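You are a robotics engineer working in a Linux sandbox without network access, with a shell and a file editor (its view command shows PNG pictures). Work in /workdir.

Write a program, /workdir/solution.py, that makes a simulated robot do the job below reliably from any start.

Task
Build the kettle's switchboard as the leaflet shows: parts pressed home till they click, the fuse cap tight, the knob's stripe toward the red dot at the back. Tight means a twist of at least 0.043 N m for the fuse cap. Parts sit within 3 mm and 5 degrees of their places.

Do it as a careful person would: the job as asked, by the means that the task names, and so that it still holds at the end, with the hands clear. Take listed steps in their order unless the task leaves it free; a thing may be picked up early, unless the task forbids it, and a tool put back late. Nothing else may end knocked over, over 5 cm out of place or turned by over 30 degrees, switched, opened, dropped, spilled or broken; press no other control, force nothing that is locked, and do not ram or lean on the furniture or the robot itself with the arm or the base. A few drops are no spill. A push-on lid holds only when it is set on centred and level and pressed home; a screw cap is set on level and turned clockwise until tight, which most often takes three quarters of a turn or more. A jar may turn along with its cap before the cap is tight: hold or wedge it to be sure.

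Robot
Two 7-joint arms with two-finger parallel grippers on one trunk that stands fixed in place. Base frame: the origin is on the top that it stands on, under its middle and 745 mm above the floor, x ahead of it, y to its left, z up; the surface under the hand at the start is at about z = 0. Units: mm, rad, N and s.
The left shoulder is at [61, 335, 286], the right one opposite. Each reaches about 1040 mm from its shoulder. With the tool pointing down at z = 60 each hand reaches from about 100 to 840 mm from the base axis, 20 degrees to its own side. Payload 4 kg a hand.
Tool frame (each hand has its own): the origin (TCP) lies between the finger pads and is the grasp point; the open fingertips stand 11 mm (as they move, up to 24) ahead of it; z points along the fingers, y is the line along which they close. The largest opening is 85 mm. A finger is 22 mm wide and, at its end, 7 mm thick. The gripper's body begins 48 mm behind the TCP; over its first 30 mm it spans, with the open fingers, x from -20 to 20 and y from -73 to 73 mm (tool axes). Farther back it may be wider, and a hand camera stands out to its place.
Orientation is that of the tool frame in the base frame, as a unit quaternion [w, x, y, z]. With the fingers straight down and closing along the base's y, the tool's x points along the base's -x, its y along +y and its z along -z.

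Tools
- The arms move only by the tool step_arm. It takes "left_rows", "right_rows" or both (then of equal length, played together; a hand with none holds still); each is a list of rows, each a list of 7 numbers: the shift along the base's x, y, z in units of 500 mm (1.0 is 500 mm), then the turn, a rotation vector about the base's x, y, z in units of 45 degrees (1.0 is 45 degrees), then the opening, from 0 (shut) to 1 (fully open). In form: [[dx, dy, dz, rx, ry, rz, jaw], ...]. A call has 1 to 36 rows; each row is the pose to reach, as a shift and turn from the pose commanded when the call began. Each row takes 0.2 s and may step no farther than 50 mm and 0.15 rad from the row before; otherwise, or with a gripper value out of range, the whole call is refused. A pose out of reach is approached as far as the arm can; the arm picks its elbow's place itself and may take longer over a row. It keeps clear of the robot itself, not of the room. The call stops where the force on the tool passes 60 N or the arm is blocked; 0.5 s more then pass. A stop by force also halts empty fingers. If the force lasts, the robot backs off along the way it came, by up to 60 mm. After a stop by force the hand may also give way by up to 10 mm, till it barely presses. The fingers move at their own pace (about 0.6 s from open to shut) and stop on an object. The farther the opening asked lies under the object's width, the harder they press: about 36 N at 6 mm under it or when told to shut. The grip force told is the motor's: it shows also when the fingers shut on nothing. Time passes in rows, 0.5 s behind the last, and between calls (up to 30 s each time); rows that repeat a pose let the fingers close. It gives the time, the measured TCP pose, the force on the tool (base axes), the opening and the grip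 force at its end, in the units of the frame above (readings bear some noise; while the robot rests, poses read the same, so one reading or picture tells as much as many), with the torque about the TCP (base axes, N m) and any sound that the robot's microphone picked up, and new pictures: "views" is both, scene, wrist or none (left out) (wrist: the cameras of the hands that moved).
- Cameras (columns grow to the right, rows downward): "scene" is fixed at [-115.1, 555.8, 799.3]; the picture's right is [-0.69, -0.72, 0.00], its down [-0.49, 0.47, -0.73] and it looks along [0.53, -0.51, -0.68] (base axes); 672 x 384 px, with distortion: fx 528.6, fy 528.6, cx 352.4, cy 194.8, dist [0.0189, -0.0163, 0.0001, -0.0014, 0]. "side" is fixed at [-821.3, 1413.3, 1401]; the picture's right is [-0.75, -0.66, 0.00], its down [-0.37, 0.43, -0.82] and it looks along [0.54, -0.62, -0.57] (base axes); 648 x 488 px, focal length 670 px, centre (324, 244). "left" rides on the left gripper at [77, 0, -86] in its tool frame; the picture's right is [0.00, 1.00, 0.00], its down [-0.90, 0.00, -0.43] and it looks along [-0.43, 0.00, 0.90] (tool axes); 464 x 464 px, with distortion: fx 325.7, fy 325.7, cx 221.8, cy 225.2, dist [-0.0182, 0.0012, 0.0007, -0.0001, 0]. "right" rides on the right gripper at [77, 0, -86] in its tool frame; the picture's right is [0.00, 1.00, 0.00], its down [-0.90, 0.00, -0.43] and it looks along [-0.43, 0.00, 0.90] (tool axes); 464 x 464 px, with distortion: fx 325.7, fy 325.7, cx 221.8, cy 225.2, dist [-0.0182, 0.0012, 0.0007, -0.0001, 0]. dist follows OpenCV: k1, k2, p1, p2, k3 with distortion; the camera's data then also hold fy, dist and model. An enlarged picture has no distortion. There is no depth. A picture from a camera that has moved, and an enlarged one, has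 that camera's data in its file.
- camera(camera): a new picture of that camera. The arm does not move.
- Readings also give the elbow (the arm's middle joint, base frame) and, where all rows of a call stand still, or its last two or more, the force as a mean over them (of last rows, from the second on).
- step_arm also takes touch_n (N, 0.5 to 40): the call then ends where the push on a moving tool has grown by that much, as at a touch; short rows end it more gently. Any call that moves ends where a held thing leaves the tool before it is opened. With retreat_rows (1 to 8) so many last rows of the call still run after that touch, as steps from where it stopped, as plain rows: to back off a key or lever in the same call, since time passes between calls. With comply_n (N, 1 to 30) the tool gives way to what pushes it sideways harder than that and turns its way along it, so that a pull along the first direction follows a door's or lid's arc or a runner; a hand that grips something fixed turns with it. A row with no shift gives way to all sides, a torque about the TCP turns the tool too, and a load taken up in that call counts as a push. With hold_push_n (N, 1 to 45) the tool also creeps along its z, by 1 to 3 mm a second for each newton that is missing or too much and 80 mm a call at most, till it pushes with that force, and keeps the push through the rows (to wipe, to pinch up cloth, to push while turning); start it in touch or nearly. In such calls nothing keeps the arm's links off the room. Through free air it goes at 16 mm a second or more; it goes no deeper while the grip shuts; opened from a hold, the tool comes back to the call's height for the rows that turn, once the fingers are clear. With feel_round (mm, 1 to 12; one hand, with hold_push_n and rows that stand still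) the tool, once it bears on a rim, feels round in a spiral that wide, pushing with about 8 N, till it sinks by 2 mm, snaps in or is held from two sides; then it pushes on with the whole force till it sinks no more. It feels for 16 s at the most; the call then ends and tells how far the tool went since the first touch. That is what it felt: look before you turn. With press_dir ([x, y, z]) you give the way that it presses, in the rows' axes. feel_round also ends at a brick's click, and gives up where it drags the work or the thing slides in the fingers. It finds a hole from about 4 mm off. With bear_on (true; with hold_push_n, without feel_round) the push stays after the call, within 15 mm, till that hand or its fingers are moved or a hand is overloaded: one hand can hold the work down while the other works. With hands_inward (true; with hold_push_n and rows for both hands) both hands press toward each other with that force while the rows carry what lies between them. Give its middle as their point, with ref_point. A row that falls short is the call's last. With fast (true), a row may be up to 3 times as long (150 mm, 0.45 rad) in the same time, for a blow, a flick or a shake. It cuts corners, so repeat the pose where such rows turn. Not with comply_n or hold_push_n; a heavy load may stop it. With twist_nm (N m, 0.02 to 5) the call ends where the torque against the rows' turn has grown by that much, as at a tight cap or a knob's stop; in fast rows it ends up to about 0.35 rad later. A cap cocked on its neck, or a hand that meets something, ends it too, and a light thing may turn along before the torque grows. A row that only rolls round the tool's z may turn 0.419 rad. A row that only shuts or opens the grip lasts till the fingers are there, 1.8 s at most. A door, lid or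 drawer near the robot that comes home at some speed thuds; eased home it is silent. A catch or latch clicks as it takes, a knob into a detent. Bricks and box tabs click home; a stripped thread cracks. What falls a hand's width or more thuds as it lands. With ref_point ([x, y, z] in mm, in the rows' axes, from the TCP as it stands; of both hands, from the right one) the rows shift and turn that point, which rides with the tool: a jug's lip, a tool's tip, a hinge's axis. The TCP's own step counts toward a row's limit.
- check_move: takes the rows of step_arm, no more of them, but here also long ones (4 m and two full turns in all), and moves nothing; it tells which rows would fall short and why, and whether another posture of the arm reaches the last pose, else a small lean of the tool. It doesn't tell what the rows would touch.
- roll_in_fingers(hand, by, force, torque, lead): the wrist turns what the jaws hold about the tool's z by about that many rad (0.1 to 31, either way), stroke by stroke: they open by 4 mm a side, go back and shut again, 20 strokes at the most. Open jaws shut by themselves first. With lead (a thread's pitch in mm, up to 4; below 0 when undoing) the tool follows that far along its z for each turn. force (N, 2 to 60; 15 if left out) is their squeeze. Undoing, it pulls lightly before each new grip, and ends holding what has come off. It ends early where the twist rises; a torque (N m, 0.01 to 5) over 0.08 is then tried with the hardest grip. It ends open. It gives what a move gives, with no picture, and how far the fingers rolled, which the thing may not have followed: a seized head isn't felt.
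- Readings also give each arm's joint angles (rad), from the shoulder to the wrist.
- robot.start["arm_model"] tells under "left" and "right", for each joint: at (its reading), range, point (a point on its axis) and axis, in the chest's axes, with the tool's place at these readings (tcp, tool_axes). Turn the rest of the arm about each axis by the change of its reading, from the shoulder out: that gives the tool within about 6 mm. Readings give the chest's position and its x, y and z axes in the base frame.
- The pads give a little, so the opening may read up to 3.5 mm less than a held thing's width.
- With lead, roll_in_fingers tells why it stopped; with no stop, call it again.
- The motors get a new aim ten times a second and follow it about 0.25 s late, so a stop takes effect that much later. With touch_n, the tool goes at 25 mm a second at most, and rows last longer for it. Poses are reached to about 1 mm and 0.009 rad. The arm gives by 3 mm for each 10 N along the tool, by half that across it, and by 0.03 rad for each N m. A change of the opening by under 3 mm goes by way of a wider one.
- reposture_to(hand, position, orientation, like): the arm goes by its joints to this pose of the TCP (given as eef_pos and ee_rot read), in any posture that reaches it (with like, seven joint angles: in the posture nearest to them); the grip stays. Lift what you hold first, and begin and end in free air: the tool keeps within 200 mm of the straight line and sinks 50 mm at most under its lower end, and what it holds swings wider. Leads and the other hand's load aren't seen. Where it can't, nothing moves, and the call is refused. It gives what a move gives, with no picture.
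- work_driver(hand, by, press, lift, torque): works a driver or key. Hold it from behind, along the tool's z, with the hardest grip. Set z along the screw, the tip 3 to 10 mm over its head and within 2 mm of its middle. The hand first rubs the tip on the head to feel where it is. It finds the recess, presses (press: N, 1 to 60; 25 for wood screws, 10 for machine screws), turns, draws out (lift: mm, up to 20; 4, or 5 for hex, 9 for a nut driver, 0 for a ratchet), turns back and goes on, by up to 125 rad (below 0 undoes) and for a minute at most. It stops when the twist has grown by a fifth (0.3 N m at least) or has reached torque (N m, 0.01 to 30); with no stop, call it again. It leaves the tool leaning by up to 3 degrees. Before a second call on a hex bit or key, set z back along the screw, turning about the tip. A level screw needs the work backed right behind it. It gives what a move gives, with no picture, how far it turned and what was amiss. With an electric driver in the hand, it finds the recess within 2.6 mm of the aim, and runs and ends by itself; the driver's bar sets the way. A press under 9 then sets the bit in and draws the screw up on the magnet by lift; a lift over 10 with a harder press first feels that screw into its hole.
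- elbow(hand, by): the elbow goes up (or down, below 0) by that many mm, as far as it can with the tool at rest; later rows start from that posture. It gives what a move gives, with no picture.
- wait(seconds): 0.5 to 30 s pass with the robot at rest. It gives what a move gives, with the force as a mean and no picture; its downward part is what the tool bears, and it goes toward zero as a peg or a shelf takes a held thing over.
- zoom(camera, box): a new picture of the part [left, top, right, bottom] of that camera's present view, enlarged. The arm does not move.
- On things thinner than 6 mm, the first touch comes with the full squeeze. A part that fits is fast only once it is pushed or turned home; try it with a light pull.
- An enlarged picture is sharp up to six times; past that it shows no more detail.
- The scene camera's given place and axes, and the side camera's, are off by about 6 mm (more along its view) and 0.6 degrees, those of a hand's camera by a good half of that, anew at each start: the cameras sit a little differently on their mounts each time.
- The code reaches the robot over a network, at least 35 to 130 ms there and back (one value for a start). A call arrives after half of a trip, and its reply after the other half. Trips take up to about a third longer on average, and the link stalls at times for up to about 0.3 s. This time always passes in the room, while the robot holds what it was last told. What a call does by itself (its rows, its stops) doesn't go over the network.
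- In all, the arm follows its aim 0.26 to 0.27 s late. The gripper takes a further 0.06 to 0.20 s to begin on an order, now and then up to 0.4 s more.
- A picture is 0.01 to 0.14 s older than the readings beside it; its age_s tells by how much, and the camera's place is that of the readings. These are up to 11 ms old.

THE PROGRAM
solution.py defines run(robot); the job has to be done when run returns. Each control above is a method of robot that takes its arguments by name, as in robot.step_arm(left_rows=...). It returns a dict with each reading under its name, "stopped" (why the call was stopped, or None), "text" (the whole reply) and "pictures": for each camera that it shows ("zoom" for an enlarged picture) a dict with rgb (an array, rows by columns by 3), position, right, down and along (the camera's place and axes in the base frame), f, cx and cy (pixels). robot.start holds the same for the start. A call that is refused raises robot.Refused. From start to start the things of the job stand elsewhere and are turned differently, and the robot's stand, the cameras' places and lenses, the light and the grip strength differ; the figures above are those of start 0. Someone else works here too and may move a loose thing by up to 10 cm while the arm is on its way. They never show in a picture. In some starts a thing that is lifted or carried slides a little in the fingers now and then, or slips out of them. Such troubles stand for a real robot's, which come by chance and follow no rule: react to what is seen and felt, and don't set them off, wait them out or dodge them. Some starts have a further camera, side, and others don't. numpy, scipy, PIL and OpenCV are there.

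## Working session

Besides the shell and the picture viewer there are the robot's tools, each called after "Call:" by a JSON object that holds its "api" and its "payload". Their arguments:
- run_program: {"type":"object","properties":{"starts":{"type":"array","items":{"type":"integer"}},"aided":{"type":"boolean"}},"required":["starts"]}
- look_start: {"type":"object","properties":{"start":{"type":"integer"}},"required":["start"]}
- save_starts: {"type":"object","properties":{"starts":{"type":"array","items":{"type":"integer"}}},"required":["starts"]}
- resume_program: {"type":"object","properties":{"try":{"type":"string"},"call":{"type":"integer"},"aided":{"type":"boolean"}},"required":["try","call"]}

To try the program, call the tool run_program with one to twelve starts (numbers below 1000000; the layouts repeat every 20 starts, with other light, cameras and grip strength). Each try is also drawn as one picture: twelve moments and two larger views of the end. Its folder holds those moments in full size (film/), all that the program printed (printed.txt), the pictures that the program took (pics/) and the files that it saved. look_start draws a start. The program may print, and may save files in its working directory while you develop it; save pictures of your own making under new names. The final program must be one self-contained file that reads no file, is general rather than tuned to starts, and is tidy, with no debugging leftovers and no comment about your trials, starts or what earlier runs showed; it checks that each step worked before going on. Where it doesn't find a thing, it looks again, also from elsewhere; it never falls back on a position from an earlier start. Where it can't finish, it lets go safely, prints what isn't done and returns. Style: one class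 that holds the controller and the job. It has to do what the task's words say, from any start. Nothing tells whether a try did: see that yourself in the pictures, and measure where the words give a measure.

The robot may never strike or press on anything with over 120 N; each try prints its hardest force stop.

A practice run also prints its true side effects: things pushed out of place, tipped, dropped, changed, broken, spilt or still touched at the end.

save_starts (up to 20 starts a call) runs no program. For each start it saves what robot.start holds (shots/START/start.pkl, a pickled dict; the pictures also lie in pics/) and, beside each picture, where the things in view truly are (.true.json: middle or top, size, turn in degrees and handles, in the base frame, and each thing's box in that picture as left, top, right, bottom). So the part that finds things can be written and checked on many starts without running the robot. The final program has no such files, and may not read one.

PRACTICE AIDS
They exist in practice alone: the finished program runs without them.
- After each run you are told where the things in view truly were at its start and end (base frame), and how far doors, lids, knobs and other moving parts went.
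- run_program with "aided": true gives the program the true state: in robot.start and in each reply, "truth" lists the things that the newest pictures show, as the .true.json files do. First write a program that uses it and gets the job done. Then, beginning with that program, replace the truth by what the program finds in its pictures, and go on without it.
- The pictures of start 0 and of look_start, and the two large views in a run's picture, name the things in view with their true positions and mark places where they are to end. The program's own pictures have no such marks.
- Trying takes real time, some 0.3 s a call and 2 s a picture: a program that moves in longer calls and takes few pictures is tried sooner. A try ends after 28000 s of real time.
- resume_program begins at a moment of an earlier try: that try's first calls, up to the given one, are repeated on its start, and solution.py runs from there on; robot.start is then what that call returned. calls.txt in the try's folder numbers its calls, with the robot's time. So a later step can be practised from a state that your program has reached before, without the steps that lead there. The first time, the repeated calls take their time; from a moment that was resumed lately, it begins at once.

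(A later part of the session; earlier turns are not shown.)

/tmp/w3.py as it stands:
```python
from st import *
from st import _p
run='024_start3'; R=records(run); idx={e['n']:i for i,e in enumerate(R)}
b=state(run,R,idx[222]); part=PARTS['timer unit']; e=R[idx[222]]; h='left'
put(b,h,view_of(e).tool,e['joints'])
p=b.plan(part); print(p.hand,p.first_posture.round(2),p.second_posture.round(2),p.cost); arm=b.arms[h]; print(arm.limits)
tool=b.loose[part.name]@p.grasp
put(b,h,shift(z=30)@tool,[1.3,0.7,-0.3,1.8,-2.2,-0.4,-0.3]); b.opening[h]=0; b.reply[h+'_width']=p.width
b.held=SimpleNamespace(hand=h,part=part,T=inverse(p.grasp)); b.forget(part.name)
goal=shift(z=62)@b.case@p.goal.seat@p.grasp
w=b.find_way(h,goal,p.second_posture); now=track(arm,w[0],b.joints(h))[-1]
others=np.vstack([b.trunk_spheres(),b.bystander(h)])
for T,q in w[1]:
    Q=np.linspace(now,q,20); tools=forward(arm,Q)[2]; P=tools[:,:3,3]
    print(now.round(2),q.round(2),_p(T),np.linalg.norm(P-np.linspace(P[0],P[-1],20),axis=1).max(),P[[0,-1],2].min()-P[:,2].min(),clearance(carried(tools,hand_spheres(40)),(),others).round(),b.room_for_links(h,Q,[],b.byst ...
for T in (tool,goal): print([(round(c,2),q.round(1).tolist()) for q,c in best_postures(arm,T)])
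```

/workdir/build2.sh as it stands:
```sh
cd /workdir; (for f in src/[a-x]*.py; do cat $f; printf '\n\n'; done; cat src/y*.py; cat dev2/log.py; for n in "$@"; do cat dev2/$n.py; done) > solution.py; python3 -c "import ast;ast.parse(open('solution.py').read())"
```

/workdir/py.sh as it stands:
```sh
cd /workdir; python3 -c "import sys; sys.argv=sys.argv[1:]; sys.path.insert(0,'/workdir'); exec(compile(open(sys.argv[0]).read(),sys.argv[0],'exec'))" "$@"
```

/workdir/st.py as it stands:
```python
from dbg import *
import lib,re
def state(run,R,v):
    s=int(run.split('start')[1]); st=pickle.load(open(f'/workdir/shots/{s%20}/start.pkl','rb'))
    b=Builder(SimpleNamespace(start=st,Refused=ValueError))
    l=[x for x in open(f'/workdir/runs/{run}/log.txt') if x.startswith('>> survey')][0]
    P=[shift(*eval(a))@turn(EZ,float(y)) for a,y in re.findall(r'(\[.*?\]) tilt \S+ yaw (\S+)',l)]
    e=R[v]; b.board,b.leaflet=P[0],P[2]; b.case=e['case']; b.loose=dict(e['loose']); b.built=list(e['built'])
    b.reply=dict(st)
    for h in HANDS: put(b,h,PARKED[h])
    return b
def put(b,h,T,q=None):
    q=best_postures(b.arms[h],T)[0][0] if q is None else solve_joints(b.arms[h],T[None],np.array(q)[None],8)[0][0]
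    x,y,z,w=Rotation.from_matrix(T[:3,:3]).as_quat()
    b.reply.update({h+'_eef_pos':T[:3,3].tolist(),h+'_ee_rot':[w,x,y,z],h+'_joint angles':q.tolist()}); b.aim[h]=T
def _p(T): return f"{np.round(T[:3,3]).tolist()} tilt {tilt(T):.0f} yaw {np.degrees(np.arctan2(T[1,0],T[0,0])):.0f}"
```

```bash
cd /workdir && sed -i 's/\[1.3,0.7,-0.3,1.8,-2.2,-0.4,-0.3\]/p.first_posture/' /tmp/w3.py && sh py.sh /tmp/w3.py; sleep 60; cat /tmp/p1.out; sed -n 140,420p src/c2_find.py
```

```text
left [ 1.16  0.71 -0.49  1.86  1.15  0.51  2.65] [ 0.98  0.71  0.09  1.44 -0.3   0.81 -2.3 ] 1.2667229010646877
[[-3.054 -2.199 -3.054  0.035 -3.054 -2.042 -3.054]
 [ 3.054  2.199  3.054  2.531  3.054  2.042  3.054]]
[ 0.93  0.69 -0.87  1.71  1.05  0.82  2.85] [ 0.96  0.69 -0.39  1.53  0.39  0.87  0.25] [272.0, -177.0, 131.0] tilt 172 yaw -100 14.274049026549559 0.0 [36. 40. 40. 40. 40. 40. 40. 40. 40. 40. 40. 40. 40. 40. 40. 40. 40. 40. 40. 40.] 40.0
[ 0.96  0.69 -0.39  1.53  0.39  0.87  0.25] [ 1.    0.69  0.1   1.35 -0.28  0.91 -2.35] [381.0, -195.0, 170.0] tilt 165 yaw 90 13.717341317393787 0.0 [40. 40. 40. 40. 40. 40. 40. 40. 40. 40. 40. 40. 40. 40. 40. 40. 40. 40. 40. 40.] 40.0
[(np.float64(0.19), [1.3, 0.8, -0.2, 1.8, -2.1, -0.3, -0.5]), (np.float64(0.25), [1.2, 0.8, -0.3, 1.8, 1.2, 0.4, 2.6]), (np.float64(0.33), [1.8, 0.8, 0.5, 1.9, -0.9, 0.3, -1.9]), (np.float64(0.35), [1.5, 0.7, 0.0, 1.8, -2.4, -0.2, -0.1]), (np.float64(0.37), [1.7, 0.8, 0.3, 1.8, -0.3, 0.2, -2.4]), (np.float64(0.41), [1.8, 0.8, 0.6, 1.9, 2.2, -0.3, 1.4])]
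[(np.float64(0.13), [1.0, 0.7, 0.1, 1.4, -0.3, 0.8, -2.3]), (np.float64(0.3), [1.2, 0.7, 0.4, 1.4, 2.6, -0.9, 1.0]), (np.float64(0.39), [0.6, 0.9, -0.8, 1.4, -2.6, -0.9, 0.2])]


def facing(shape, poses, view):
    """The poses in the camera's axes, and for each the direction from which the camera sees the shape."""
    if shape.skin_shown is None:
        eyes = shape.middle + 400 * VIEW_DIRECTIONS
        shape.skin_shown = np.array([~hidden(shape.skin, eye, shape.planes) for eye in eyes])
        shape.edges_shown = np.array([np.bincount(*facing_edges(shape, eye), len(shape.points)) for eye in eyes])
    local = (inverse(view.T) @ poses).astype(np.float32)
    return local, unit(-np.einsum("nij,ni->nj", local[:, :3, :3], local[:, :3, 3]) - shape.middle)


def sighted(view, local, points, weights):
    """For rows of poses and weighted points: pose and point numbers, places, pixel rows and columns, and weights."""
    which, index = np.nonzero(weights)
    places = (points.astype(np.float32) @ local[:, :3, :3].transpose(0, 2, 1) + local[:, None, :3, 3])[which, index]
    column, row = (np.float32(view.centre + 0.5) + view.f * places[:, :2] / np.maximum(places[:, 2:], 1)).astype(int).T
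    inside = (column >= 0) & (column < view.size[0]) & (row >= 0) & (row < view.size[1])
    row, column = row * inside, column * inside
    return which, index, places, row, column, weights[which, index] * (inside & view.unexplained[row, column])


def colour_scores(shape, poses, views, samples):
    """For each pose the area that shows the right colour less the area that does not, and the area looked at."""
    step = max(1, len(shape.skin) // (2 * samples))
    score, looked_at = np.zeros((2, len(poses)))
    for view in views:
        local, towards = facing(shape, poses, view)
        weights = np.maximum(0, towards @ shape.normals[::step].T) * shape.skin_shown[:, ::step][(towards @ VIEW_DIRECTIONS.T).argmax(1)]
        which, index, places, row, column, area = sighted(view, local, shape.skin[::step], weights * shape.area[::step] * step)
        area *= (view.T[2, 3] / np.maximum(places[:, 2], 50)) ** 2
        score += np.bincount(which, area * (2 * FITS[shape.colour[::step][index], view.shade[row, column]] - 1), len(poses))
        looked_at += np.bincount(which, area, len(poses))
    return score, looked_at


def rough_scores(shape, poses, views, samples):
    """For each pose how well colours and edges fit."""
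    if len(poses) > 600:
        return np.concatenate([rough_scores(shape, half, views, samples) for half in np.array_split(poses, 2)])
    step = max(1, len(shape.points) // (4 * samples))
    score = colour_scores(shape, poses, views, samples)[0]
    for view in views:
        local, towards = facing(shape, poses, view)
        weights = (shape.edges_shown * shape.length)[:, ::step][(towards @ VIEW_DIRECTIONS.T).argmax(1)] * step
        which, index, places, row, column, length = sighted(view, local, shape.points[::step], weights)
        along = (shape.tangents[::step].astype(np.float32) @ local[:, :3, :3].transpose(0, 2, 1))[which, index]
        right, down = (along[:, :2] - places[:, :2] * along[:, 2:] / np.maximum(places[:, 2:], 1)).T
        nearness = edge_nearness(view)[np.round(np.arctan2(down, right) * 6 / np.pi).astype(int) % 6, row, column]
        score += np.bincount(which, length * np.hypot(right, down) * 14 * (nearness / 255 - 0.15), len(poses))
    return score


def climb(shape, poses, views, steps, settle, samples):
    """Shake the poses by the given (keep, tries, turn, shift) steps and keep for each what scores best."""
    random = np.random.default_rng(0)
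    scores = rough_scores(shape, poses, views, samples)
    for keep, tries, turn_by, shift_by in steps:
        poses = poses[np.argsort(-scores)[:keep]]
        shaken = np.repeat(poses, tries, 0)
        noise = random.normal(size=(len(shaken), 6)) * np.r_[np.radians(turn_by), shift_by]
        noise[::tries] = 0
        middles = shaken[:, :3, :3] @ shape.middle + shaken[:, :3, 3] + noise[:, 3:]
        shaken[:, :3, :3] = Rotation.from_rotvec(noise[:, :3]).as_matrix() @ shaken[:, :3, :3]
        shaken[:, :3, 3] = middles - shaken[:, :3, :3] @ shape.middle
        shaken = settle(shaken)
        table = rough_scores(shape, shaken, views, samples).reshape(-1, tries)
        poses, scores = shaken[np.arange(len(table)) * tries + table.argmax(1)], table.max(1)
    return poses[np.argsort(-scores)]


def find_level(shape, guess, spread, views, screens=()):
    """A large thing that stands level within (mm, mm, degrees) of a guess: its pose and how well its edges fit."""
    offsets = np.random.default_rng(0).uniform(-1, 1, (600, 3)) * spread
    poses = np.array([guess] + [shift(x, y) @ guess @ turn(EZ, yaw) for x, y, yaw in offsets])
    steps = [(keep, 12, (0, 0, size / 4), (size, size, 0)) for keep, size in ((20, 16), (10, 10), (6, 6), (4, 4), (3, 3), (3, 2))]
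    poses = climb(shape, poses, views, steps, lambda poses: poses, 1000)
    return best_fit(shape, [*poses[1:], *around(poses[0], 6)], views, (12, 7, 4, 3, 2, 1.5), LEVEL, screens)


def surroundings(things):
    """What a part may rest on and hide behind."""
    screens = [moved_planes(T, shape.planes[1:] if shape is BOARD else shape.planes) for shape, T in things.values()]
    return SimpleNamespace(heights=height_map(things), screens=sum(screens, []))


def judge(part, T, views, scene):
    """How well a part in this pose agrees with the views. The fuse, all glass and mirror, has no colour to go by."""
    colour, area = (float(value[0]) for value in colour_scores(part.shape, T[None], views, 1000))
    support, length = edge_support(part.shape, T, views, 0.5, scene.screens)
    share = 0.35 if part is FUSE else colour / (area + 1e-6)
    return SimpleNamespace(part=part, T=T, support=support, colour=share, score=colour + 12 * length * (support - 0.2),
                           plausible=support > max(0.36, 0.9 - share) and length > 0.6 * part.shape.size.max())


def follow_stripe(part, T, views, screens):
    """The pose of a part, for the knob turned about its axis to where the stripe's own edges point."""
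    if part is not KNOB:
        return T
    stripe = fit_pose(STRIPE, T, views, (1.2, 0.8, 0.6, 0.4, 0.4), LEVEL, screens, T[:3, :3])
    return pose(stripe[:3, :3], T[:3, 3]) if edge_support(STRIPE, stripe, views, 0.3, screens)[0] > 0.6 else T


def lookalikes(part, T):
    """Poses in which the part has much the same outline."""
    turns = [turn(EZ, angle) for angle in (range(0, 360, 20) if part.is_round else (0, 90, 180, 270))]
    if part.folds != 1:
        turns = turns[:1 if part.is_round else 2]
    if part.shape.solids[-1][1] == "black":
        turns += [turn(EY, 180) @ R for R in turns]
    return [T @ about(part.shape.middle, R) for R in turns]


def lay_frame(T, heights):
    """The pose in which the frame, laid down at T, comes to rest on what is under it."""
    flat, sole = shift(*T[:2, 3]) @ turn(EZ, heading(T)), FRAME.shape.points[FRAME.shape.points[:, 2] < 0.1]
    under = height_under(heights, apply(flat, sole))
    z, along, across = linprog((1, 0, 0), -np.c_[np.ones(len(sole)), sole[:, :2]], -under, bounds=(None, None)).x
    return shift(z=z) @ flat @ leaning(EZ, unit((-along, -across, 1)))


def refine_frame(T, views, scene, reaches):
    """Fit the frame's edges as it rests on what is under it, unless a free fit is much the better."""
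    laid = fit_pose(FRAME.shape, lay_frame(T, scene.heights), views, reaches[:3], LEVEL, scene.screens)
    laid = judge(FRAME, fit_pose(FRAME.shape, lay_frame(laid, scene.heights), views, reaches[2:], LEVEL, scene.screens), views, scene)
    free = best_of(judge(FRAME, fit_pose(FRAME.shape, guess, views, reaches, RESTING, scene.screens), views, scene)
                   for guess in (T, laid.T))
    return laid if laid.score > 0.8 * free.score else free


def refine(part, T, views, scene, reaches=(4, 2.5, 1.5, 1, 0.7)):
    """Fit a lying or standing part's edges; one that stands about upright is set right on what is under it."""
    if part is FRAME:
        return refine_frame(T, views, scene, reaches)
    found = judge(part, fit_pose(part.shape, T, views, reaches, RESTING, scene.screens), views, scene)
    standing = found.T if tilt(found.T) < 14 else T
    if tilt(standing) < 14:
        middle = apply(standing, part.shape.middle)
        upright = about(middle, leaning(standing[:3, 2], EZ)) @ standing
        lifts = [*height_under(scene.heights, middle + ring(10, 0, sides=4)) - upright[2, 3],
                 *lift_needed(part.shape, upright[None], scene.heights), *[T[2, 3] - upright[2, 3]] * (tilt(T) < 0.01)]
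        lift, ray = min(lifts, key=abs), middle - views[0].T[:3, 3]
        if abs(lift) < 7:
            upright = shift(*ray * lift / min(ray[2], -50)) @ upright
            level = judge(part, fit_pose(part.shape, upright, views, reaches[1:], LEVEL, scene.screens), views, scene)
            if level.score > (0.75 if tilt(found.T) < 7 else 0.94) * found.score:
                return level
    return found


def group_spots(spots):
    """For each thing the two or three clearest patches that show it from different places."""
    groups = []
    for spot in sorted(spots, key=lambda spot: (not spot.whole, -spot.area)):
        group = min(groups, key=lambda group: np.linalg.norm(group[0].point - spot.point), default=None)
        if group is None or np.linalg.norm(group[0].point - spot.point) > max(20, 0.45 * group[0].size):
            groups.append([spot])
        elif spot.whole == group[0].whole and all(gap(spot.view.T, other.view.T)[0] > 20 for other in group):
            group.append(spot)
    return [group[:3] for group in groups]


def rough_poses(part, spots, heights):
    """Poses in which the part's colours cover the patches well, no two leaning alike, and the best score."""
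    shape, views = part.shape, [spot.view for spot in spots[:2]]
    ups = ORIENTATIONS[:, 2, :3]
    poses = ORIENTATIONS[(part.folds == 1) | ((ups[:, 0] > -0.01) & ((np.abs(ups[:, 1]) < 0.3) | (not part.is_round)))].copy()

    def settle(poses):
        poses[:, 2, 3] += lift_needed(shape, poses, heights)
        return poses

    poses[:, :3, 3] = spots[0].point - poses[:, :3, :3] @ shape.middle
    poses[:, :3, 3] += lift_needed(shape, poses, heights)[:, None] * spots[0].ray / spots[0].ray[2]
    wide = max(4.0, (spots[0].size - np.linalg.norm(shape.size)) / 2)
    steps = [(120, 6, 4, wide), (60, 8, 5, 3), (30, 12, 4, 2), (16, 16, 3, 1.2), (8, 24, 2, 0.7)]
    free = climb(shape, settle(poses), views, [(keep, tries, (a, a, a), (d, d, 0)) for keep, tries, a, d in steps], settle, 100)
    standing = climb(shape, poses[:20], views, [(keep // 4, 2 * tries, (0, 0, a), (d, d, 0)) for keep, tries, a, d in steps], settle, 100)
    guesses = []
    for T in free:
        if len(guesses) < 3 and all(angle_between(T[2, :3], other[2, :3]) > 15 for other in guesses):
            guesses.append(T)
    guesses = np.array([*guesses, standing[0]])
    scores = rough_scores(shape, guesses, views, 200)
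    return guesses[scores > 0.7 * scores.max()], scores.max()


def best_of(fits):
    return max(fits, key=lambda fit: fit.score)


def best_lookalike(found, views, scene):
    part = found.part
    poses = sorted(lookalikes(part, found.T)[1:], key=lambda T: -judge(part, T, views, scene).score)[:2]
    return best_of([found, *(refine(part, T, views, scene, (3, 2, 1.2, 0.7)) for T in poses)])


def line_up(found, views, scene):
    """Copies of the views, each shifted by the few mm that make it agree with the others about a part's place."""
    places = [best_fit(found.part.shape, around(found.T, 2), [view], (4, 2.5, 1.5, 1), SLIDING, scene.screens)[0] for view in views]
    return [SimpleNamespace(**{**vars(view), "T": shift(*(found.T - T)[:3, 3]) @ view.T}) for view, T in zip(views, places)]


def recognise(names, spots, scene):
    """For each of the named parts that these patches could be, its best fit."""
    views = [spot.view for spot in spots]
    rough = {name: rough_poses(PARTS[name], spots, scene.heights) for name in names if could_be(PARTS[name], spots)}
    enough = max([0.2 * spots[0].area, *(0.6 * score for _, score in rough.values())])
    fits = {name: best_of(refine(PARTS[name], T, views, scene) for T in guesses)
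            for name, (guesses, score) in rough.items() if score > enough}
    if fits and len(views) > 1:
        views = line_up(best_of(fits.values()), views, scene)
        fits = {name: best_of(refine(fit.part, T, views, scene) for T in (fit.T, *rough[name][0])) for name, fit in fits.items()}
    leader = fits and best_of(fits.values())
    for name, fit in fits.items():
        if fit is not leader and np.allclose(fit.part.shape.size[:2], leader.part.shape.size[:2], atol=7):
            fit = best_of([fit, refine(fit.part, leader.T, views, scene)])
        fits[name] = best_lookalike(fit, views, scene)
    return fits


def could_be(part, spots):
    """Whether the patches show enough of the part's main colour."""
    colour = "green" if part.name == "night light" else part.shape.solids[-1 if part.is_round else 1][1]
    return any(spot.areas[COLOURS.index(colour)] > min(0.15 * spot.area, 200) for spot in spots)


def identify(names, spots, scene):
    """Share the named parts out among the patches: the fits that are plausible, by name."""
    fits = [recognise(names, group, scene) for group in group_spots(spots)]
    scores = np.array([[fit[name].score if name in fit and fit[name].plausible else 0 for name in names] for fit in fits])
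    pairs = zip(*linear_sum_assignment(scores, maximize=True)) if fits else ()
    return {names[k]: fits[i][names[k]] for i, k in pairs if scores[i, k] > 0.8 * scores[i].max()}


def find_frame(near, views, scene):
    """The cover frame, wherever it lies around a place."""
    def settle(poses):
        poses[:, 2, 3] += lift_needed(FRAME.shape, poses, scene.heights)
        return poses

    offsets = np.random.default_rng(0).uniform(-1, 1, (4000, 3)) * (150, 150, 90)
    poses = np.array([near] + [shift(x, y) @ near @ turn(EZ, yaw) for x, y, yaw in offsets])
    steps = [(keep, 12, (size / 3, size / 3, size / 3), (size, size, 0)) for keep, size in ((80, 12), (40, 8), (20, 5), (10, 3), (5, 2))]
    poses = climb(FRAME.shape, settle(poses), views, steps, settle, 200)
    found = best_of(refine_frame(T, views, scene, (8, 5, 3, 2, 1.2)) for T in (near, *poses[:3]))
    return refine_frame(found.T, views, scene, (5, 3, 2, 1.5, 1.2))


def fit_in_hand(held, tool, views, screens):
    """The pose of a held part, and whether it has slid or swung between the finger pads."""
    shape, pad = held.part.shape, np.array([0, 0, tip_depth(held.width) - 4])

    def slipped(along, down, angle):
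        return tool @ about(pad, shift(along, 0, down) @ turn(EY, angle)) @ held.T

    def fit(guess, reaches, swing, slide, sink):
        stiffness = (8, swing, 0.2 if held.part.is_round else 8, slide, 0.02, sink)
        T = fit_pose(shape, guess, views, reaches, stiffness, screens, tool[:3, :3])
        slip = inverse(tool) @ T @ inverse(held.T)
        along, _, down = apply(slip, pad) - pad
        doubt = 0.012 * abs(along) + 0.005 * max(down, -4 * down) + 0.2 * abs(rotvec(slip)[1])
        return SimpleNamespace(T=T, score=edge_support(shape, T, views, 0.4, screens, upright=0.3)[0] - doubt)

    far = np.array([slipped(*slip) for slip in itertools.product(range(-10, 11, 2), range(-4, 13, 2), range(-30, 31, 5))])
    guesses = [*far[np.argsort(-rough_scores(shape, far, views, 150))[:2]],
               *(slipped(0, down, angle) for down in (0, 2.5, 5, 7.5) for angle in (-5, 0, 5))]
    firm = fit(tool @ held.T, (2, 1.2, 0.8, 0.6, 0.5), *((8, 0.02, 3) if held.sure else (0.5, 0.02, 0.7)))
    loose = best_of(fit(guess, (1.5, 1, 0.7, 0.5), 0.3, 0.3, 0.1) for guess in guesses)
    has_slipped = loose.score > firm.score + 0.06
    return follow_stripe(held.part, loose.T if has_slipped else firm.T, views, screens), has_slipped
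```

```bash
cd /workdir && sleep 45; cat /tmp/p1.out; pgrep -fa p1.py; sh py.sh /tmp/w2.py
```

```text
22103 sh py.sh /tmp/p1.py
0 [('left', 0), ('right', 0), (1, 'l', 0), (5, 'l', 0), (5, 'r', 0), (2, 'r', 0), (2, 'l', 0), (6, 'l', 0), (6, 'r', 0), (0, 'r', 0), (0, 'l', 0), (4, 'l', 0), (4, 'r', 0), (3, 'r', 0), (3, 'l', 0), (7, 'l', 0), (7, 'r', 0)] 4.3
1 [('left', 0), ('right', 0), (1, 'l', 0), (5, 'l', 0), (5, 'r', 0), (2, 'r', 0), (2, 'l', 0), (6, 'l', 0), (6, 'r', 0), (0, 'r', 0), (0, 'l', 0), (4, 'l', 0), (4, 'r', 0), (3, 'r', 0), (3, 'l', 0), (7, 'l', 0), (7, 'r', 0)] 4.1
2 [('left', 0), ('right', 0)] 1.0
3 [('left', 0), ('right', 0)] 1.2
4 [('left', 0), ('right', 0)] 1.0
5 [('left', 0), ('right', 0)] 0.9
6 [('left', 0), ('right', 0)] 0.8
7 [('left', 0), ('right', 0)] 1.1
8 [('left', 0), ('right', 0)] 0.9
9 [('left', 0), ('right', 0)] 0.9
10 [('left', 1), ('right', 0)] 2.5
11 [('left', 0), ('right', 0)] 1.0
12 [('left', 0), ('right', 0)] 1.0
13 [('left', 0), ('right', 0)] 1.0
14 [('left', 0), ('right', 0)] 2.4
15 [('left', 0), ('right', 0)] 1.1
16 [('left', 0), ('right', 0)] 1.6
17 [('left', 0), ('right', 0)] 1.2
18 [('left', 0), ('right', 0)] 1.0
19 [('left', 0), ('right', 0)] 1.1
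022_start5 left [301.0, -286.0, 80.0] tilt 180 yaw -109 -> [331.0, -61.0, 142.0] tilt 180 yaw -90 [ 1.2  1.1 -0.   0.9  0.   1.2  0.7] [ 0.9  0.6 -0.1  1.7  0.   0.9  0.6]
[8, 0, 0] 5.587794542312622 0.27384090423583984
022_start7 left [339.0, -301.0, 80.0] tilt 180 yaw -65 -> [380.0, 111.0, 142.0] tilt 180 yaw -90 [ 1.1  1.1 -0.   0.6  0.   1.3 -0. ] [ 0.6  0.4 -0.   2.   0.   0.8  1. ]
[12, 0, 0] 9.101714372634888 0.4596292972564697
022_start10 left [507.0, 83.0, 64.0] tilt 128 yaw 55 -> [272.0, 339.0, 60.0] tilt 135 yaw 90 [-0.   0.9 -0.   2.  -1.6  0.8  0.2] [ 1.2  0.8  0.5  2.3  0.3  0.7 -2.6]
[17, 0, 0] 7.270434856414795 3.2913448810577393
```

```bash
cd /workdir && sleep 30; cat /tmp/p1.out; pgrep -fa p1.py | head -1; sh build2.sh d2 && wc -l solution.py
```

```text
pilot lamp [284.0, 250.0, 20.0] tilt 90
    left cost 3.6 w 40 slant 45->45 rest [284.0, 248.0, 10.0] tilt 0 7.1s
    right cost 0.6 w 40 slant 0->0 seat [380.0, 68.0, 49.0] tilt 0 4.4s
white switch [194.0, -266.0, 20.0] tilt 90
    right cost 3.7 w 40 slant 45->45 rest [224.0, -268.0, 10.0] tilt 0 11.7s
    left cost 0.6 w 40 slant 0->0 seat [380.0, -22.0, 49.0] tilt 0 5.5s
fuse holder [467.0, 208.0, 46.0] tilt 155
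    left cost 4.6 w 22 slant 35->30 rest [380.0, 193.0, 29.0] tilt 90 3.3s
    left cost 3.3 w 22 slant 45->45 rest [344.0, 212.0, 10.0] tilt 0 7.5s
    left cost 0.2 w 22 slant 0->0 seat [380.0, 91.0, 49.0] tilt 0 4.3s
fuse cap [293.0, 258.0, 19.0] tilt 90
    left cost 4.3 w 20 slant 45->45 rest [296.0, 260.0, 10.0] tilt 0 10.3s
    right cost 0.9 w 20 slant 0->0 seat [380.0, 91.0, 72.0] tilt 0 13.9s
fuse cap [300.0, 250.0, 30.0] tilt 180
    left cost 5.8 w 20 slant 45->45 rest [296.0, 238.0, 19.0] tilt 90 54.6s
    left cost 4.3 w 20 slant 45->45 rest [296.0, 236.0, 10.0] tilt 0 15.3s
    right cost 0.9 w 20 slant 0->0 seat [380.0, 91.0, 72.0] tilt 0 14.5s
timer knob [300.0, 258.0, 22.0] tilt 90
    left cost 4.5 w 25 slant 45->45 rest [296.0, 260.0, 10.0] tilt 0 15.0s
    right cost 1.0 w 25 slant 0->0 seat [380.0, -100.0, 73.0] tilt 0 9.0s
night light [291.0, -235.0, 49.0] tilt 135
    right cost 3.6 w 38 slant 30->15 rest [296.0, -207.0, 27.0] tilt 90 5.4s
    right cost 3.1 w 38 slant 60->30 seat [380.0, -55.0, 61.0] tilt 0 3.1s
night light [288.0, -228.0, 26.0] tilt 90
    right cost 3.0 w 38 slant 60->30 seat [380.0, -55.0, 61.0] tilt 0 3.7s
night light [300.0, -250.0, 9.0] tilt 0
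    left cost 0.0 w 34 slant 0->0 seat [380.0, -55.0, 61.0] tilt 0 4.3s
fuse [300.0, -232.0, 12.0] tilt 90
    right cost 4.9 w 6 slant 60->30 seat [380.0, 91.0, 58.0] tilt 0 6.3s
timer unit [300.0, -250.0, 51.0] tilt 180
    right cost 4.9 w 40 slant 45->45 rest [296.0, -223.0, 31.0] tilt 90 7.0s
    right cost 3.3 w 40 slant 45->45 rest [296.0, -232.0, 10.0] tilt 0 10.2s
    left cost 0.2 w 40 slant 0->0 seat [380.0, -100.0, 49.0] tilt 0 4.7s
timer unit [300.0, -229.0, 29.0] tilt 90
    right cost 3.3 w 44 slant 45->45 rest [296.0, -232.0, 10.0] tilt 0 8.4s
    left cost 0.2 w 40 slant 0->0 seat [380.0, -100.0, 49.0] tilt 0 5.0s
timer knob [300.0, -250.0, 9.0] tilt 0
    left cost 1.0 w 25 slant 0->0 seat [380.0, -100.0, 73.0] tilt 0 13.0s
2149 solution.py
```

Call:
{"api": "run_program", "payload": {"starts": [3,13,0,9,15,16,17], "aided": true}}

```text
start 3: the program ran to its end; ended at 755 s after 363 calls; force stops 0; side effects: none; picture: runs/027_start3/film.png
truly, at the start (base frame, mm): fuse middle [435.0, 200.0, 27.0], turned -90.0 degrees; fuse holder middle [152.0, -46.0, 19.0], turned 142.0 degrees; pilot lamp middle [505.0, -479.0, 21.0], turned 71.0 degrees; red switch middle [387.0, -305.0, 26.0], turned 130.0 degrees; three-pin socket middle [517.0, 275.0, 16.0], turned -17.0 degrees; white switch middle [199.0, 109.0, 26.0], turned 60.0 degrees; two-pin socket middle [340.0, 284.0, 20.0], turned 66.0 degrees; timer unit middle [165.0, -235.0, 25.0], turned -112.0 degrees; cover frame middle [255.0, -110.0, 24.0], turned -90.0 degrees; fuse cap middle [337.0, 134.0, 20.0], turned 55.0 degrees; timer knob middle [398.0, -418.0, 18.0], turned 133.0 degrees; night light middle [193.0, -429.0, 34.0], turned 103.0 degrees;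 switchboard case middle [380.0, -110.0, 34.0], turned -90.0 degrees; leaflet middle [610.0, -210.0, 133.0], turned -90.0 degrees; green work board middle [340.0, -110.0, 14.0], turned -90.0 degrees
truly, at the end (base frame, mm): fuse middle [381.0, -9.0, 70.0], turned -120.0 degrees; fuse holder middle [381.0, -9.0, 58.0], turned 90.0 degrees; pilot lamp middle [380.0, -32.0, 56.0], turned 90.0 degrees; red switch middle [380.0, -55.0, 56.0], turned -90.0 degrees; three-pin socket middle [380.0, -88.0, 55.0], turned -90.0 degrees; white switch middle [381.0, -122.0, 56.0], turned 90.0 degrees; two-pin socket middle [380.0, -155.0, 55.0], turned -90.0 degrees; timer unit middle [380.0, -200.0, 60.0], turned -90.0 degrees; cover frame middle [380.0, -110.0, 64.0], turned -90.0 degrees; fuse cap middle [381.0, -9.0, 81.0], turned 0.0 degrees; timer knob middle [380.0, -200.0, 79.0], turned -91.0 degrees; night light middle [380.0, -155.0, 79.0], turned 90.0 degrees; steeping pan middle [295.0, 820.0, 25.0], turned -90.0 degrees; herb cup middle [90.0, 770.0, 29.0], turned -90.0 degrees
The switchboard is built.

start 13: the program ran to its end; ended at 853 s after 401 calls; force stops 0; side effects: none; picture: runs/027_start13/film.png
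truly, at the start (base frame, mm): fuse middle [385.0, 350.0, 27.0], turned -90.0 degrees; fuse holder middle [92.0, 117.0, 19.0], turned 125.0 degrees; pilot lamp middle [150.0, -172.0, 26.0], turned -18.0 degrees; red switch middle [370.0, -143.0, 26.0], turned 158.0 degrees; three-pin socket middle [512.0, 257.0, 16.0], turned 139.0 degrees; white switch middle [159.0, 252.0, 26.0], turned 58.0 degrees; two-pin socket middle [310.0, 404.0, 25.0], turned -2.0 degrees; timer unit middle [347.0, -225.0, 30.0], turned 81.0 degrees; cover frame middle [205.0, 40.0, 24.0], turned -90.0 degrees; fuse cap middle [368.0, 397.0, 20.0], turned -13.0 degrees; timer knob middle [300.0, -164.0, 18.0], turned 8.0 degrees; night light middle [212.0, -114.0, 34.0], turned 175.0 degrees; leaflet middle [563.0, -33.0, 133.0], turned -89.0 degrees; switchboard case middle [330.0, 40.0, 34.0], turned -90.0 degrees; green work board middle [290.0, 40.0, 14.0], turned -90.0 degrees
truly, at the end (base frame, mm): fuse middle [331.0, 141.0, 70.0], turned -121.0 degrees; fuse holder middle [331.0, 140.0, 58.0], turned 90.0 degrees; pilot lamp middle [331.0, 118.0, 56.0], turned -90.0 degrees; red switch middle [331.0, 95.0, 56.0], turned 90.0 degrees; three-pin socket middle [330.0, 62.0, 55.0], turned -90.0 degrees; white switch middle [330.0, 28.0, 56.0], turned 90.0 degrees; two-pin socket middle [330.0, -6.0, 55.0], turned -90.0 degrees; timer unit middle [330.0, -50.0, 60.0], turned -91.0 degrees; cover frame middle [330.0, 40.0, 64.0], turned -90.0 degrees; fuse cap middle [331.0, 140.0, 81.0], turned -110.0 degrees; timer knob middle [330.0, -50.0, 79.0], turned -93.0 degrees; night light middle [330.0, -6.0, 79.0], turned 90.0 degrees
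Trouble with the cover frame: no hand can get at it.
The switchboard is built.

start 0: the program ran to its end; ended at 792 s after 372 calls; force stops 0; side effects: none; picture: runs/027_start0/film.png
truly, at the start (base frame, mm): fuse middle [435.0, 300.0, 27.0], turned -90.0 degrees; fuse holder middle [531.0, 170.0, 19.0], turned -51.0 degrees; pilot lamp middle [224.0, -214.0, 26.0], turned -64.0 degrees; red switch middle [342.0, -228.0, 26.0], turned 14.0 degrees; three-pin socket middle [489.0, 315.0, 25.0], turned 88.0 degrees; white switch middle [198.0, 206.0, 26.0], turned -34.0 degrees; two-pin socket middle [483.0, 385.0, 16.0], turned 70.0 degrees; timer unit middle [443.0, -255.0, 30.0], turned 48.0 degrees; cover frame middle [255.0, -10.0, 24.0], turned -90.0 degrees; fuse cap middle [418.0, 328.0, 20.0], turned -97.0 degrees; timer knob middle [283.0, -394.0, 9.0], turned -89.0 degrees; night light middle [476.0, -362.0, 34.0], turned -108.0 degrees; switchboard case middle [380.0, -10.0, 34.0], turned -90.0 degrees; green work board middle [340.0, -10.0, 14.0], turned -90.0 degrees; leaflet middle [610.0, -110.0, 133.0], turned -90.0 degrees
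truly, at the end (base frame, mm): fuse middle [380.0, 91.0, 70.0], turned -120.0 degrees; fuse holder middle [380.0, 91.0, 58.0], turned -90.0 degrees; pilot lamp middle [380.0, 68.0, 56.0], turned -89.0 degrees; red switch middle [380.0, 46.0, 56.0], turned 90.0 degrees; three-pin socket middle [380.0, 12.0, 55.0], turned -90.0 degrees; white switch middle [380.0, -22.0, 56.0], turned -91.0 degrees; two-pin socket middle [380.0, -55.0, 55.0], turned -90.0 degrees; timer unit middle [380.0, -100.0, 60.0], turned -90.0 degrees; cover frame middle [380.0, -10.0, 64.0], turned -90.0 degrees; fuse cap middle [381.0, 91.0, 81.0], turned -117.0 degrees; timer knob middle [380.0, -100.0, 79.0], turned -90.0 degrees; night light middle [380.0, -55.0, 79.0], turned -90.0 degrees
Trouble with the fuse holder: it is no longer where it was.
The switchboard is built.

start 9: the program ran to its end; ended at 786 s after 379 calls; force stops 0; side effects: none; picture: runs/027_start9/film.png
truly, at the start (base frame, mm): fuse middle [385.0, 200.0, 27.0], turned -90.0 degrees; fuse holder middle [433.0, 153.0, 28.0], turned -99.0 degrees; pilot lamp middle [505.0, -469.0, 17.0], turned 56.0 degrees; red switch middle [227.0, -266.0, 26.0], turned -65.0 degrees; three-pin socket middle [98.0, -184.0, 16.0], turned -105.0 degrees; white switch middle [163.0, 115.0, 26.0], turned 164.0 degrees; two-pin socket middle [302.0, 281.0, 20.0], turned -131.0 degrees; timer unit middle [290.0, -459.0, 30.0], turned 57.0 degrees; cover frame middle [205.0, -110.0, 24.0], turned -90.0 degrees; fuse cap middle [338.0, 159.0, 20.0], turned 144.0 degrees; timer knob middle [338.0, -394.0, 18.0], turned -26.0 degrees; night light middle [426.0, -301.0, 34.0], turned -81.0 degrees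; switchboard case middle [330.0, -110.0, 34.0], turned -90.0 degrees; green work board middle [290.0, -110.0, 14.0], turned -90.0 degrees; leaflet middle [560.0, -210.0, 133.0], turned -90.0 degrees
truly, at the end (base frame, mm): fuse middle [330.0, -9.0, 70.0], turned -80.0 degrees; fuse holder middle [330.0, -9.0, 58.0], turned -90.0 degrees; pilot lamp middle [330.0, -32.0, 56.0], turned 91.0 degrees; red switch middle [330.0, -54.0, 56.0], turned -90.0 degrees; three-pin socket middle [330.0, -88.0, 55.0], turned -90.0 degrees; white switch middle [330.0, -121.0, 56.0], turned 90.0 degrees; two-pin socket middle [330.0, -155.0, 55.0], turned 90.0 degrees; timer unit middle [330.0, -200.0, 60.0], turned -90.0 degrees; cover frame middle [330.0, -110.0, 64.0], turned -90.0 degrees; fuse cap middle [330.0, -9.0, 81.0], turned 112.0 degrees; timer knob middle [330.0, -200.0, 79.0], turned -90.0 degrees; night light middle [330.0, -155.0, 79.0], turned -90.0 degrees; steeping pan middle [245.0, 820.0, 25.0], turned -90.0 degrees
The switchboard is built.

start 15: the program ran to its end; ended at 867 s after 397 calls; force stops 0; side effects: none; picture: runs/027_start15/film.png
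truly, at the start (base frame, mm): fuse middle [435.0, 300.0, 27.0], turned -90.0 degrees; fuse holder middle [145.0, 56.0, 11.0], turned -5.0 degrees; pilot lamp middle [58.0, -84.0, 17.0], turned -114.0 degrees; red switch middle [372.0, -248.0, 26.0], turned -54.0 degrees; three-pin socket middle [234.0, 331.0, 25.0], turned 109.0 degrees; white switch middle [227.0, 188.0, 26.0], turned -132.0 degrees; two-pin socket middle [191.0, 256.0, 25.0], turned 35.0 degrees; timer unit middle [365.0, -312.0, 30.0], turned 97.0 degrees; cover frame middle [255.0, -10.0, 24.0], turned -90.0 degrees; fuse cap middle [313.0, 306.0, 20.0], turned -172.0 degrees; timer knob middle [415.0, -392.0, 13.0], turned -79.0 degrees; night light middle [475.0, -228.0, 34.0], turned -30.0 degrees; switchboard case middle [380.0, -10.0, 34.0], turned -90.0 degrees; green work board middle [340.0, -10.0, 14.0], turned -90.0 degrees; leaflet middle [610.0, -110.0, 133.0], turned -90.0 degrees
truly, at the end (base frame, mm): fuse middle [380.0, 91.0, 70.0], turned -120.0 degrees; fuse holder middle [380.0, 91.0, 58.0], turned 90.0 degrees; pilot lamp middle [381.0, 68.0, 56.0], turned -90.0 degrees; red switch middle [380.0, 46.0, 56.0], turned -90.0 degrees; three-pin socket middle [380.0, 12.0, 55.0], turned -90.0 degrees; white switch middle [381.0, -21.0, 56.0], turned -90.0 degrees; two-pin socket middle [380.0, -55.0, 55.0], turned 90.0 degrees; timer unit middle [381.0, -99.0, 60.0], turned -90.0 degrees; cover frame middle [380.0, -10.0, 64.0], turned -90.0 degrees; fuse cap middle [381.0, 91.0, 81.0], turned 178.0 degrees; timer knob middle [381.0, -99.0, 79.0], turned -90.0 degrees; night light middle [380.0, -55.0, 79.0], turned -90.0 degrees
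The timer knob sits at its depth, but no click was heard.
The switchboard is built.

start 16: the program ran to its end; ended at 644 s after 222 calls; force stops 0; side effects: none; picture: runs/027_start16/film.png
truly, at the start (base frame, mm): fuse middle [385.0, 250.0, 27.0], turned -90.0 degrees; fuse holder middle [203.0, 200.0, 28.0], turned -76.0 degrees; pilot lamp middle [261.0, -522.0, 17.0], turned -78.0 degrees; red switch middle [340.0, -231.0, 26.0], turned 74.0 degrees; three-pin socket middle [447.0, 237.0, 23.0], turned 157.0 degrees; white switch middle [156.0, 129.0, 26.0], turned 78.0 degrees; two-pin socket middle [116.0, -67.0, 20.0], turned -11.0 degrees; timer unit middle [450.0, -424.0, 28.0], turned -59.0 degrees; cover frame middle [205.0, -60.0, 24.0], turned -90.0 degrees; fuse cap middle [306.0, 331.0, 11.0], turned 56.0 degrees; timer knob middle [332.0, -313.0, 18.0], turned 35.0 degrees; night light middle [304.0, -361.0, 34.0], turned -177.0 degrees; leaflet middle [563.0, -158.0, 133.0], turned -90.0 degrees; switchboard case middle [330.0, -60.0, 34.0], turned -90.0 degrees; green work board middle [290.0, -60.0, 14.0], turned -90.0 degrees
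truly, at the end (base frame, mm): fuse middle [385.0, 250.0, 27.0], turned -90.0 degrees; fuse holder middle [330.0, 41.0, 58.0], turned -90.0 degrees; pilot lamp middle [330.0, 18.0, 56.0], turned 90.0 degrees; red switch middle [330.0, -4.0, 56.0], turned 90.0 degrees; three-pin socket middle [330.0, -38.0, 55.0], turned -90.0 degrees; white switch middle [157.0, 129.0, 26.0], turned 78.0 degrees; two-pin socket middle [116.0, -67.0, 20.0], turned -11.0 degrees; timer unit middle [451.0, -424.0, 28.0], turned -59.0 degrees; cover frame middle [205.0, -60.0, 24.0], turned -90.0 degrees; fuse cap middle [306.0, 331.0, 11.0], turned 56.0 degrees; timer knob middle [332.0, -313.0, 18.0], turned 35.0 degrees; night light middle [304.0, -361.0, 34.0], turned -177.0 degrees; green work board middle [290.0, -60.0, 14.0], turned -90.0 degrees; switchboard case middle [330.0, -60.0, 34.0], turned -90.0 degrees
Trouble with the red switch: the fingers did not close on it as they should.
Trouble with the white switch: the way with it is barred.
Trouble with the white switch: the way to it is barred.
Trouble with the white switch: the way to it is barred.
Trouble with the white switch: the way to it is barred.
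Trouble with the white switch: the way to it is barred.
Trouble with the white switch: the way to it is barred.
Trouble with the white switch: the way to it is barred.
dev limit

start 17: the program ran to its end; ended at 776 s after 366 calls; force stops 0; side effects: none; picture: runs/027_start17/film.png
truly, at the start (base frame, mm): fuse middle [385.0, 150.0, 27.0], turned -90.0 degrees; fuse holder middle [592.0, 126.0, 19.0], turned -59.0 degrees; pilot lamp middle [242.0, -372.0, 26.0], turned -54.0 degrees; red switch middle [308.0, -454.0, 26.0], turned 31.0 degrees; three-pin socket middle [244.0, 220.0, 22.0], turned -127.0 degrees; white switch middle [170.0, 53.0, 26.0], turned 47.0 degrees; two-pin socket middle [231.0, 116.0, 25.0], turned 60.0 degrees; timer unit middle [114.0, -474.0, 25.0], turned 130.0 degrees; cover frame middle [205.0, -160.0, 24.0], turned -90.0 degrees; fuse cap middle [364.0, 71.0, 20.0], turned 146.0 degrees; timer knob middle [263.0, -559.0, 9.0], turned 90.0 degrees; night light middle [397.0, -369.0, 34.0], turned -92.0 degrees; leaflet middle [560.0, -280.0, 133.0], turned -88.0 degrees; switchboard case middle [330.0, -160.0, 34.0], turned -90.0 degrees; green work board middle [290.0, -160.0, 14.0], turned -90.0 degrees
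truly, at the end (base frame, mm): fuse middle [330.0, -59.0, 70.0], turned -120.0 degrees; fuse holder middle [330.0, -59.0, 58.0], turned -90.0 degrees; pilot lamp middle [330.0, -81.0, 56.0], turned 90.0 degrees; red switch middle [330.0, -104.0, 56.0], turned 90.0 degrees; three-pin socket middle [330.0, -138.0, 55.0], turned -90.0 degrees; white switch middle [330.0, -171.0, 56.0], turned 91.0 degrees; two-pin socket middle [330.0, -205.0, 55.0], turned 90.0 degrees; timer unit middle [330.0, -249.0, 60.0], turned -90.0 degrees; cover frame middle [330.0, -160.0, 64.0], turned -90.0 degrees; fuse cap middle [330.0, -59.0, 81.0], turned 83.0 degrees; timer knob middle [330.0, -249.0, 79.0], turned -88.0 degrees; night light middle [330.0, -205.0, 79.0], turned -90.0 degrees; steeping pan middle [245.0, 770.0, 25.0], turned -90.0 degrees; herb cup middle [40.0, 720.0, 29.0], turned -90.0 degrees; leaflet middle [560.0, -280.0, 133.0], turned -88.0 degrees
The switchboard is built.
```

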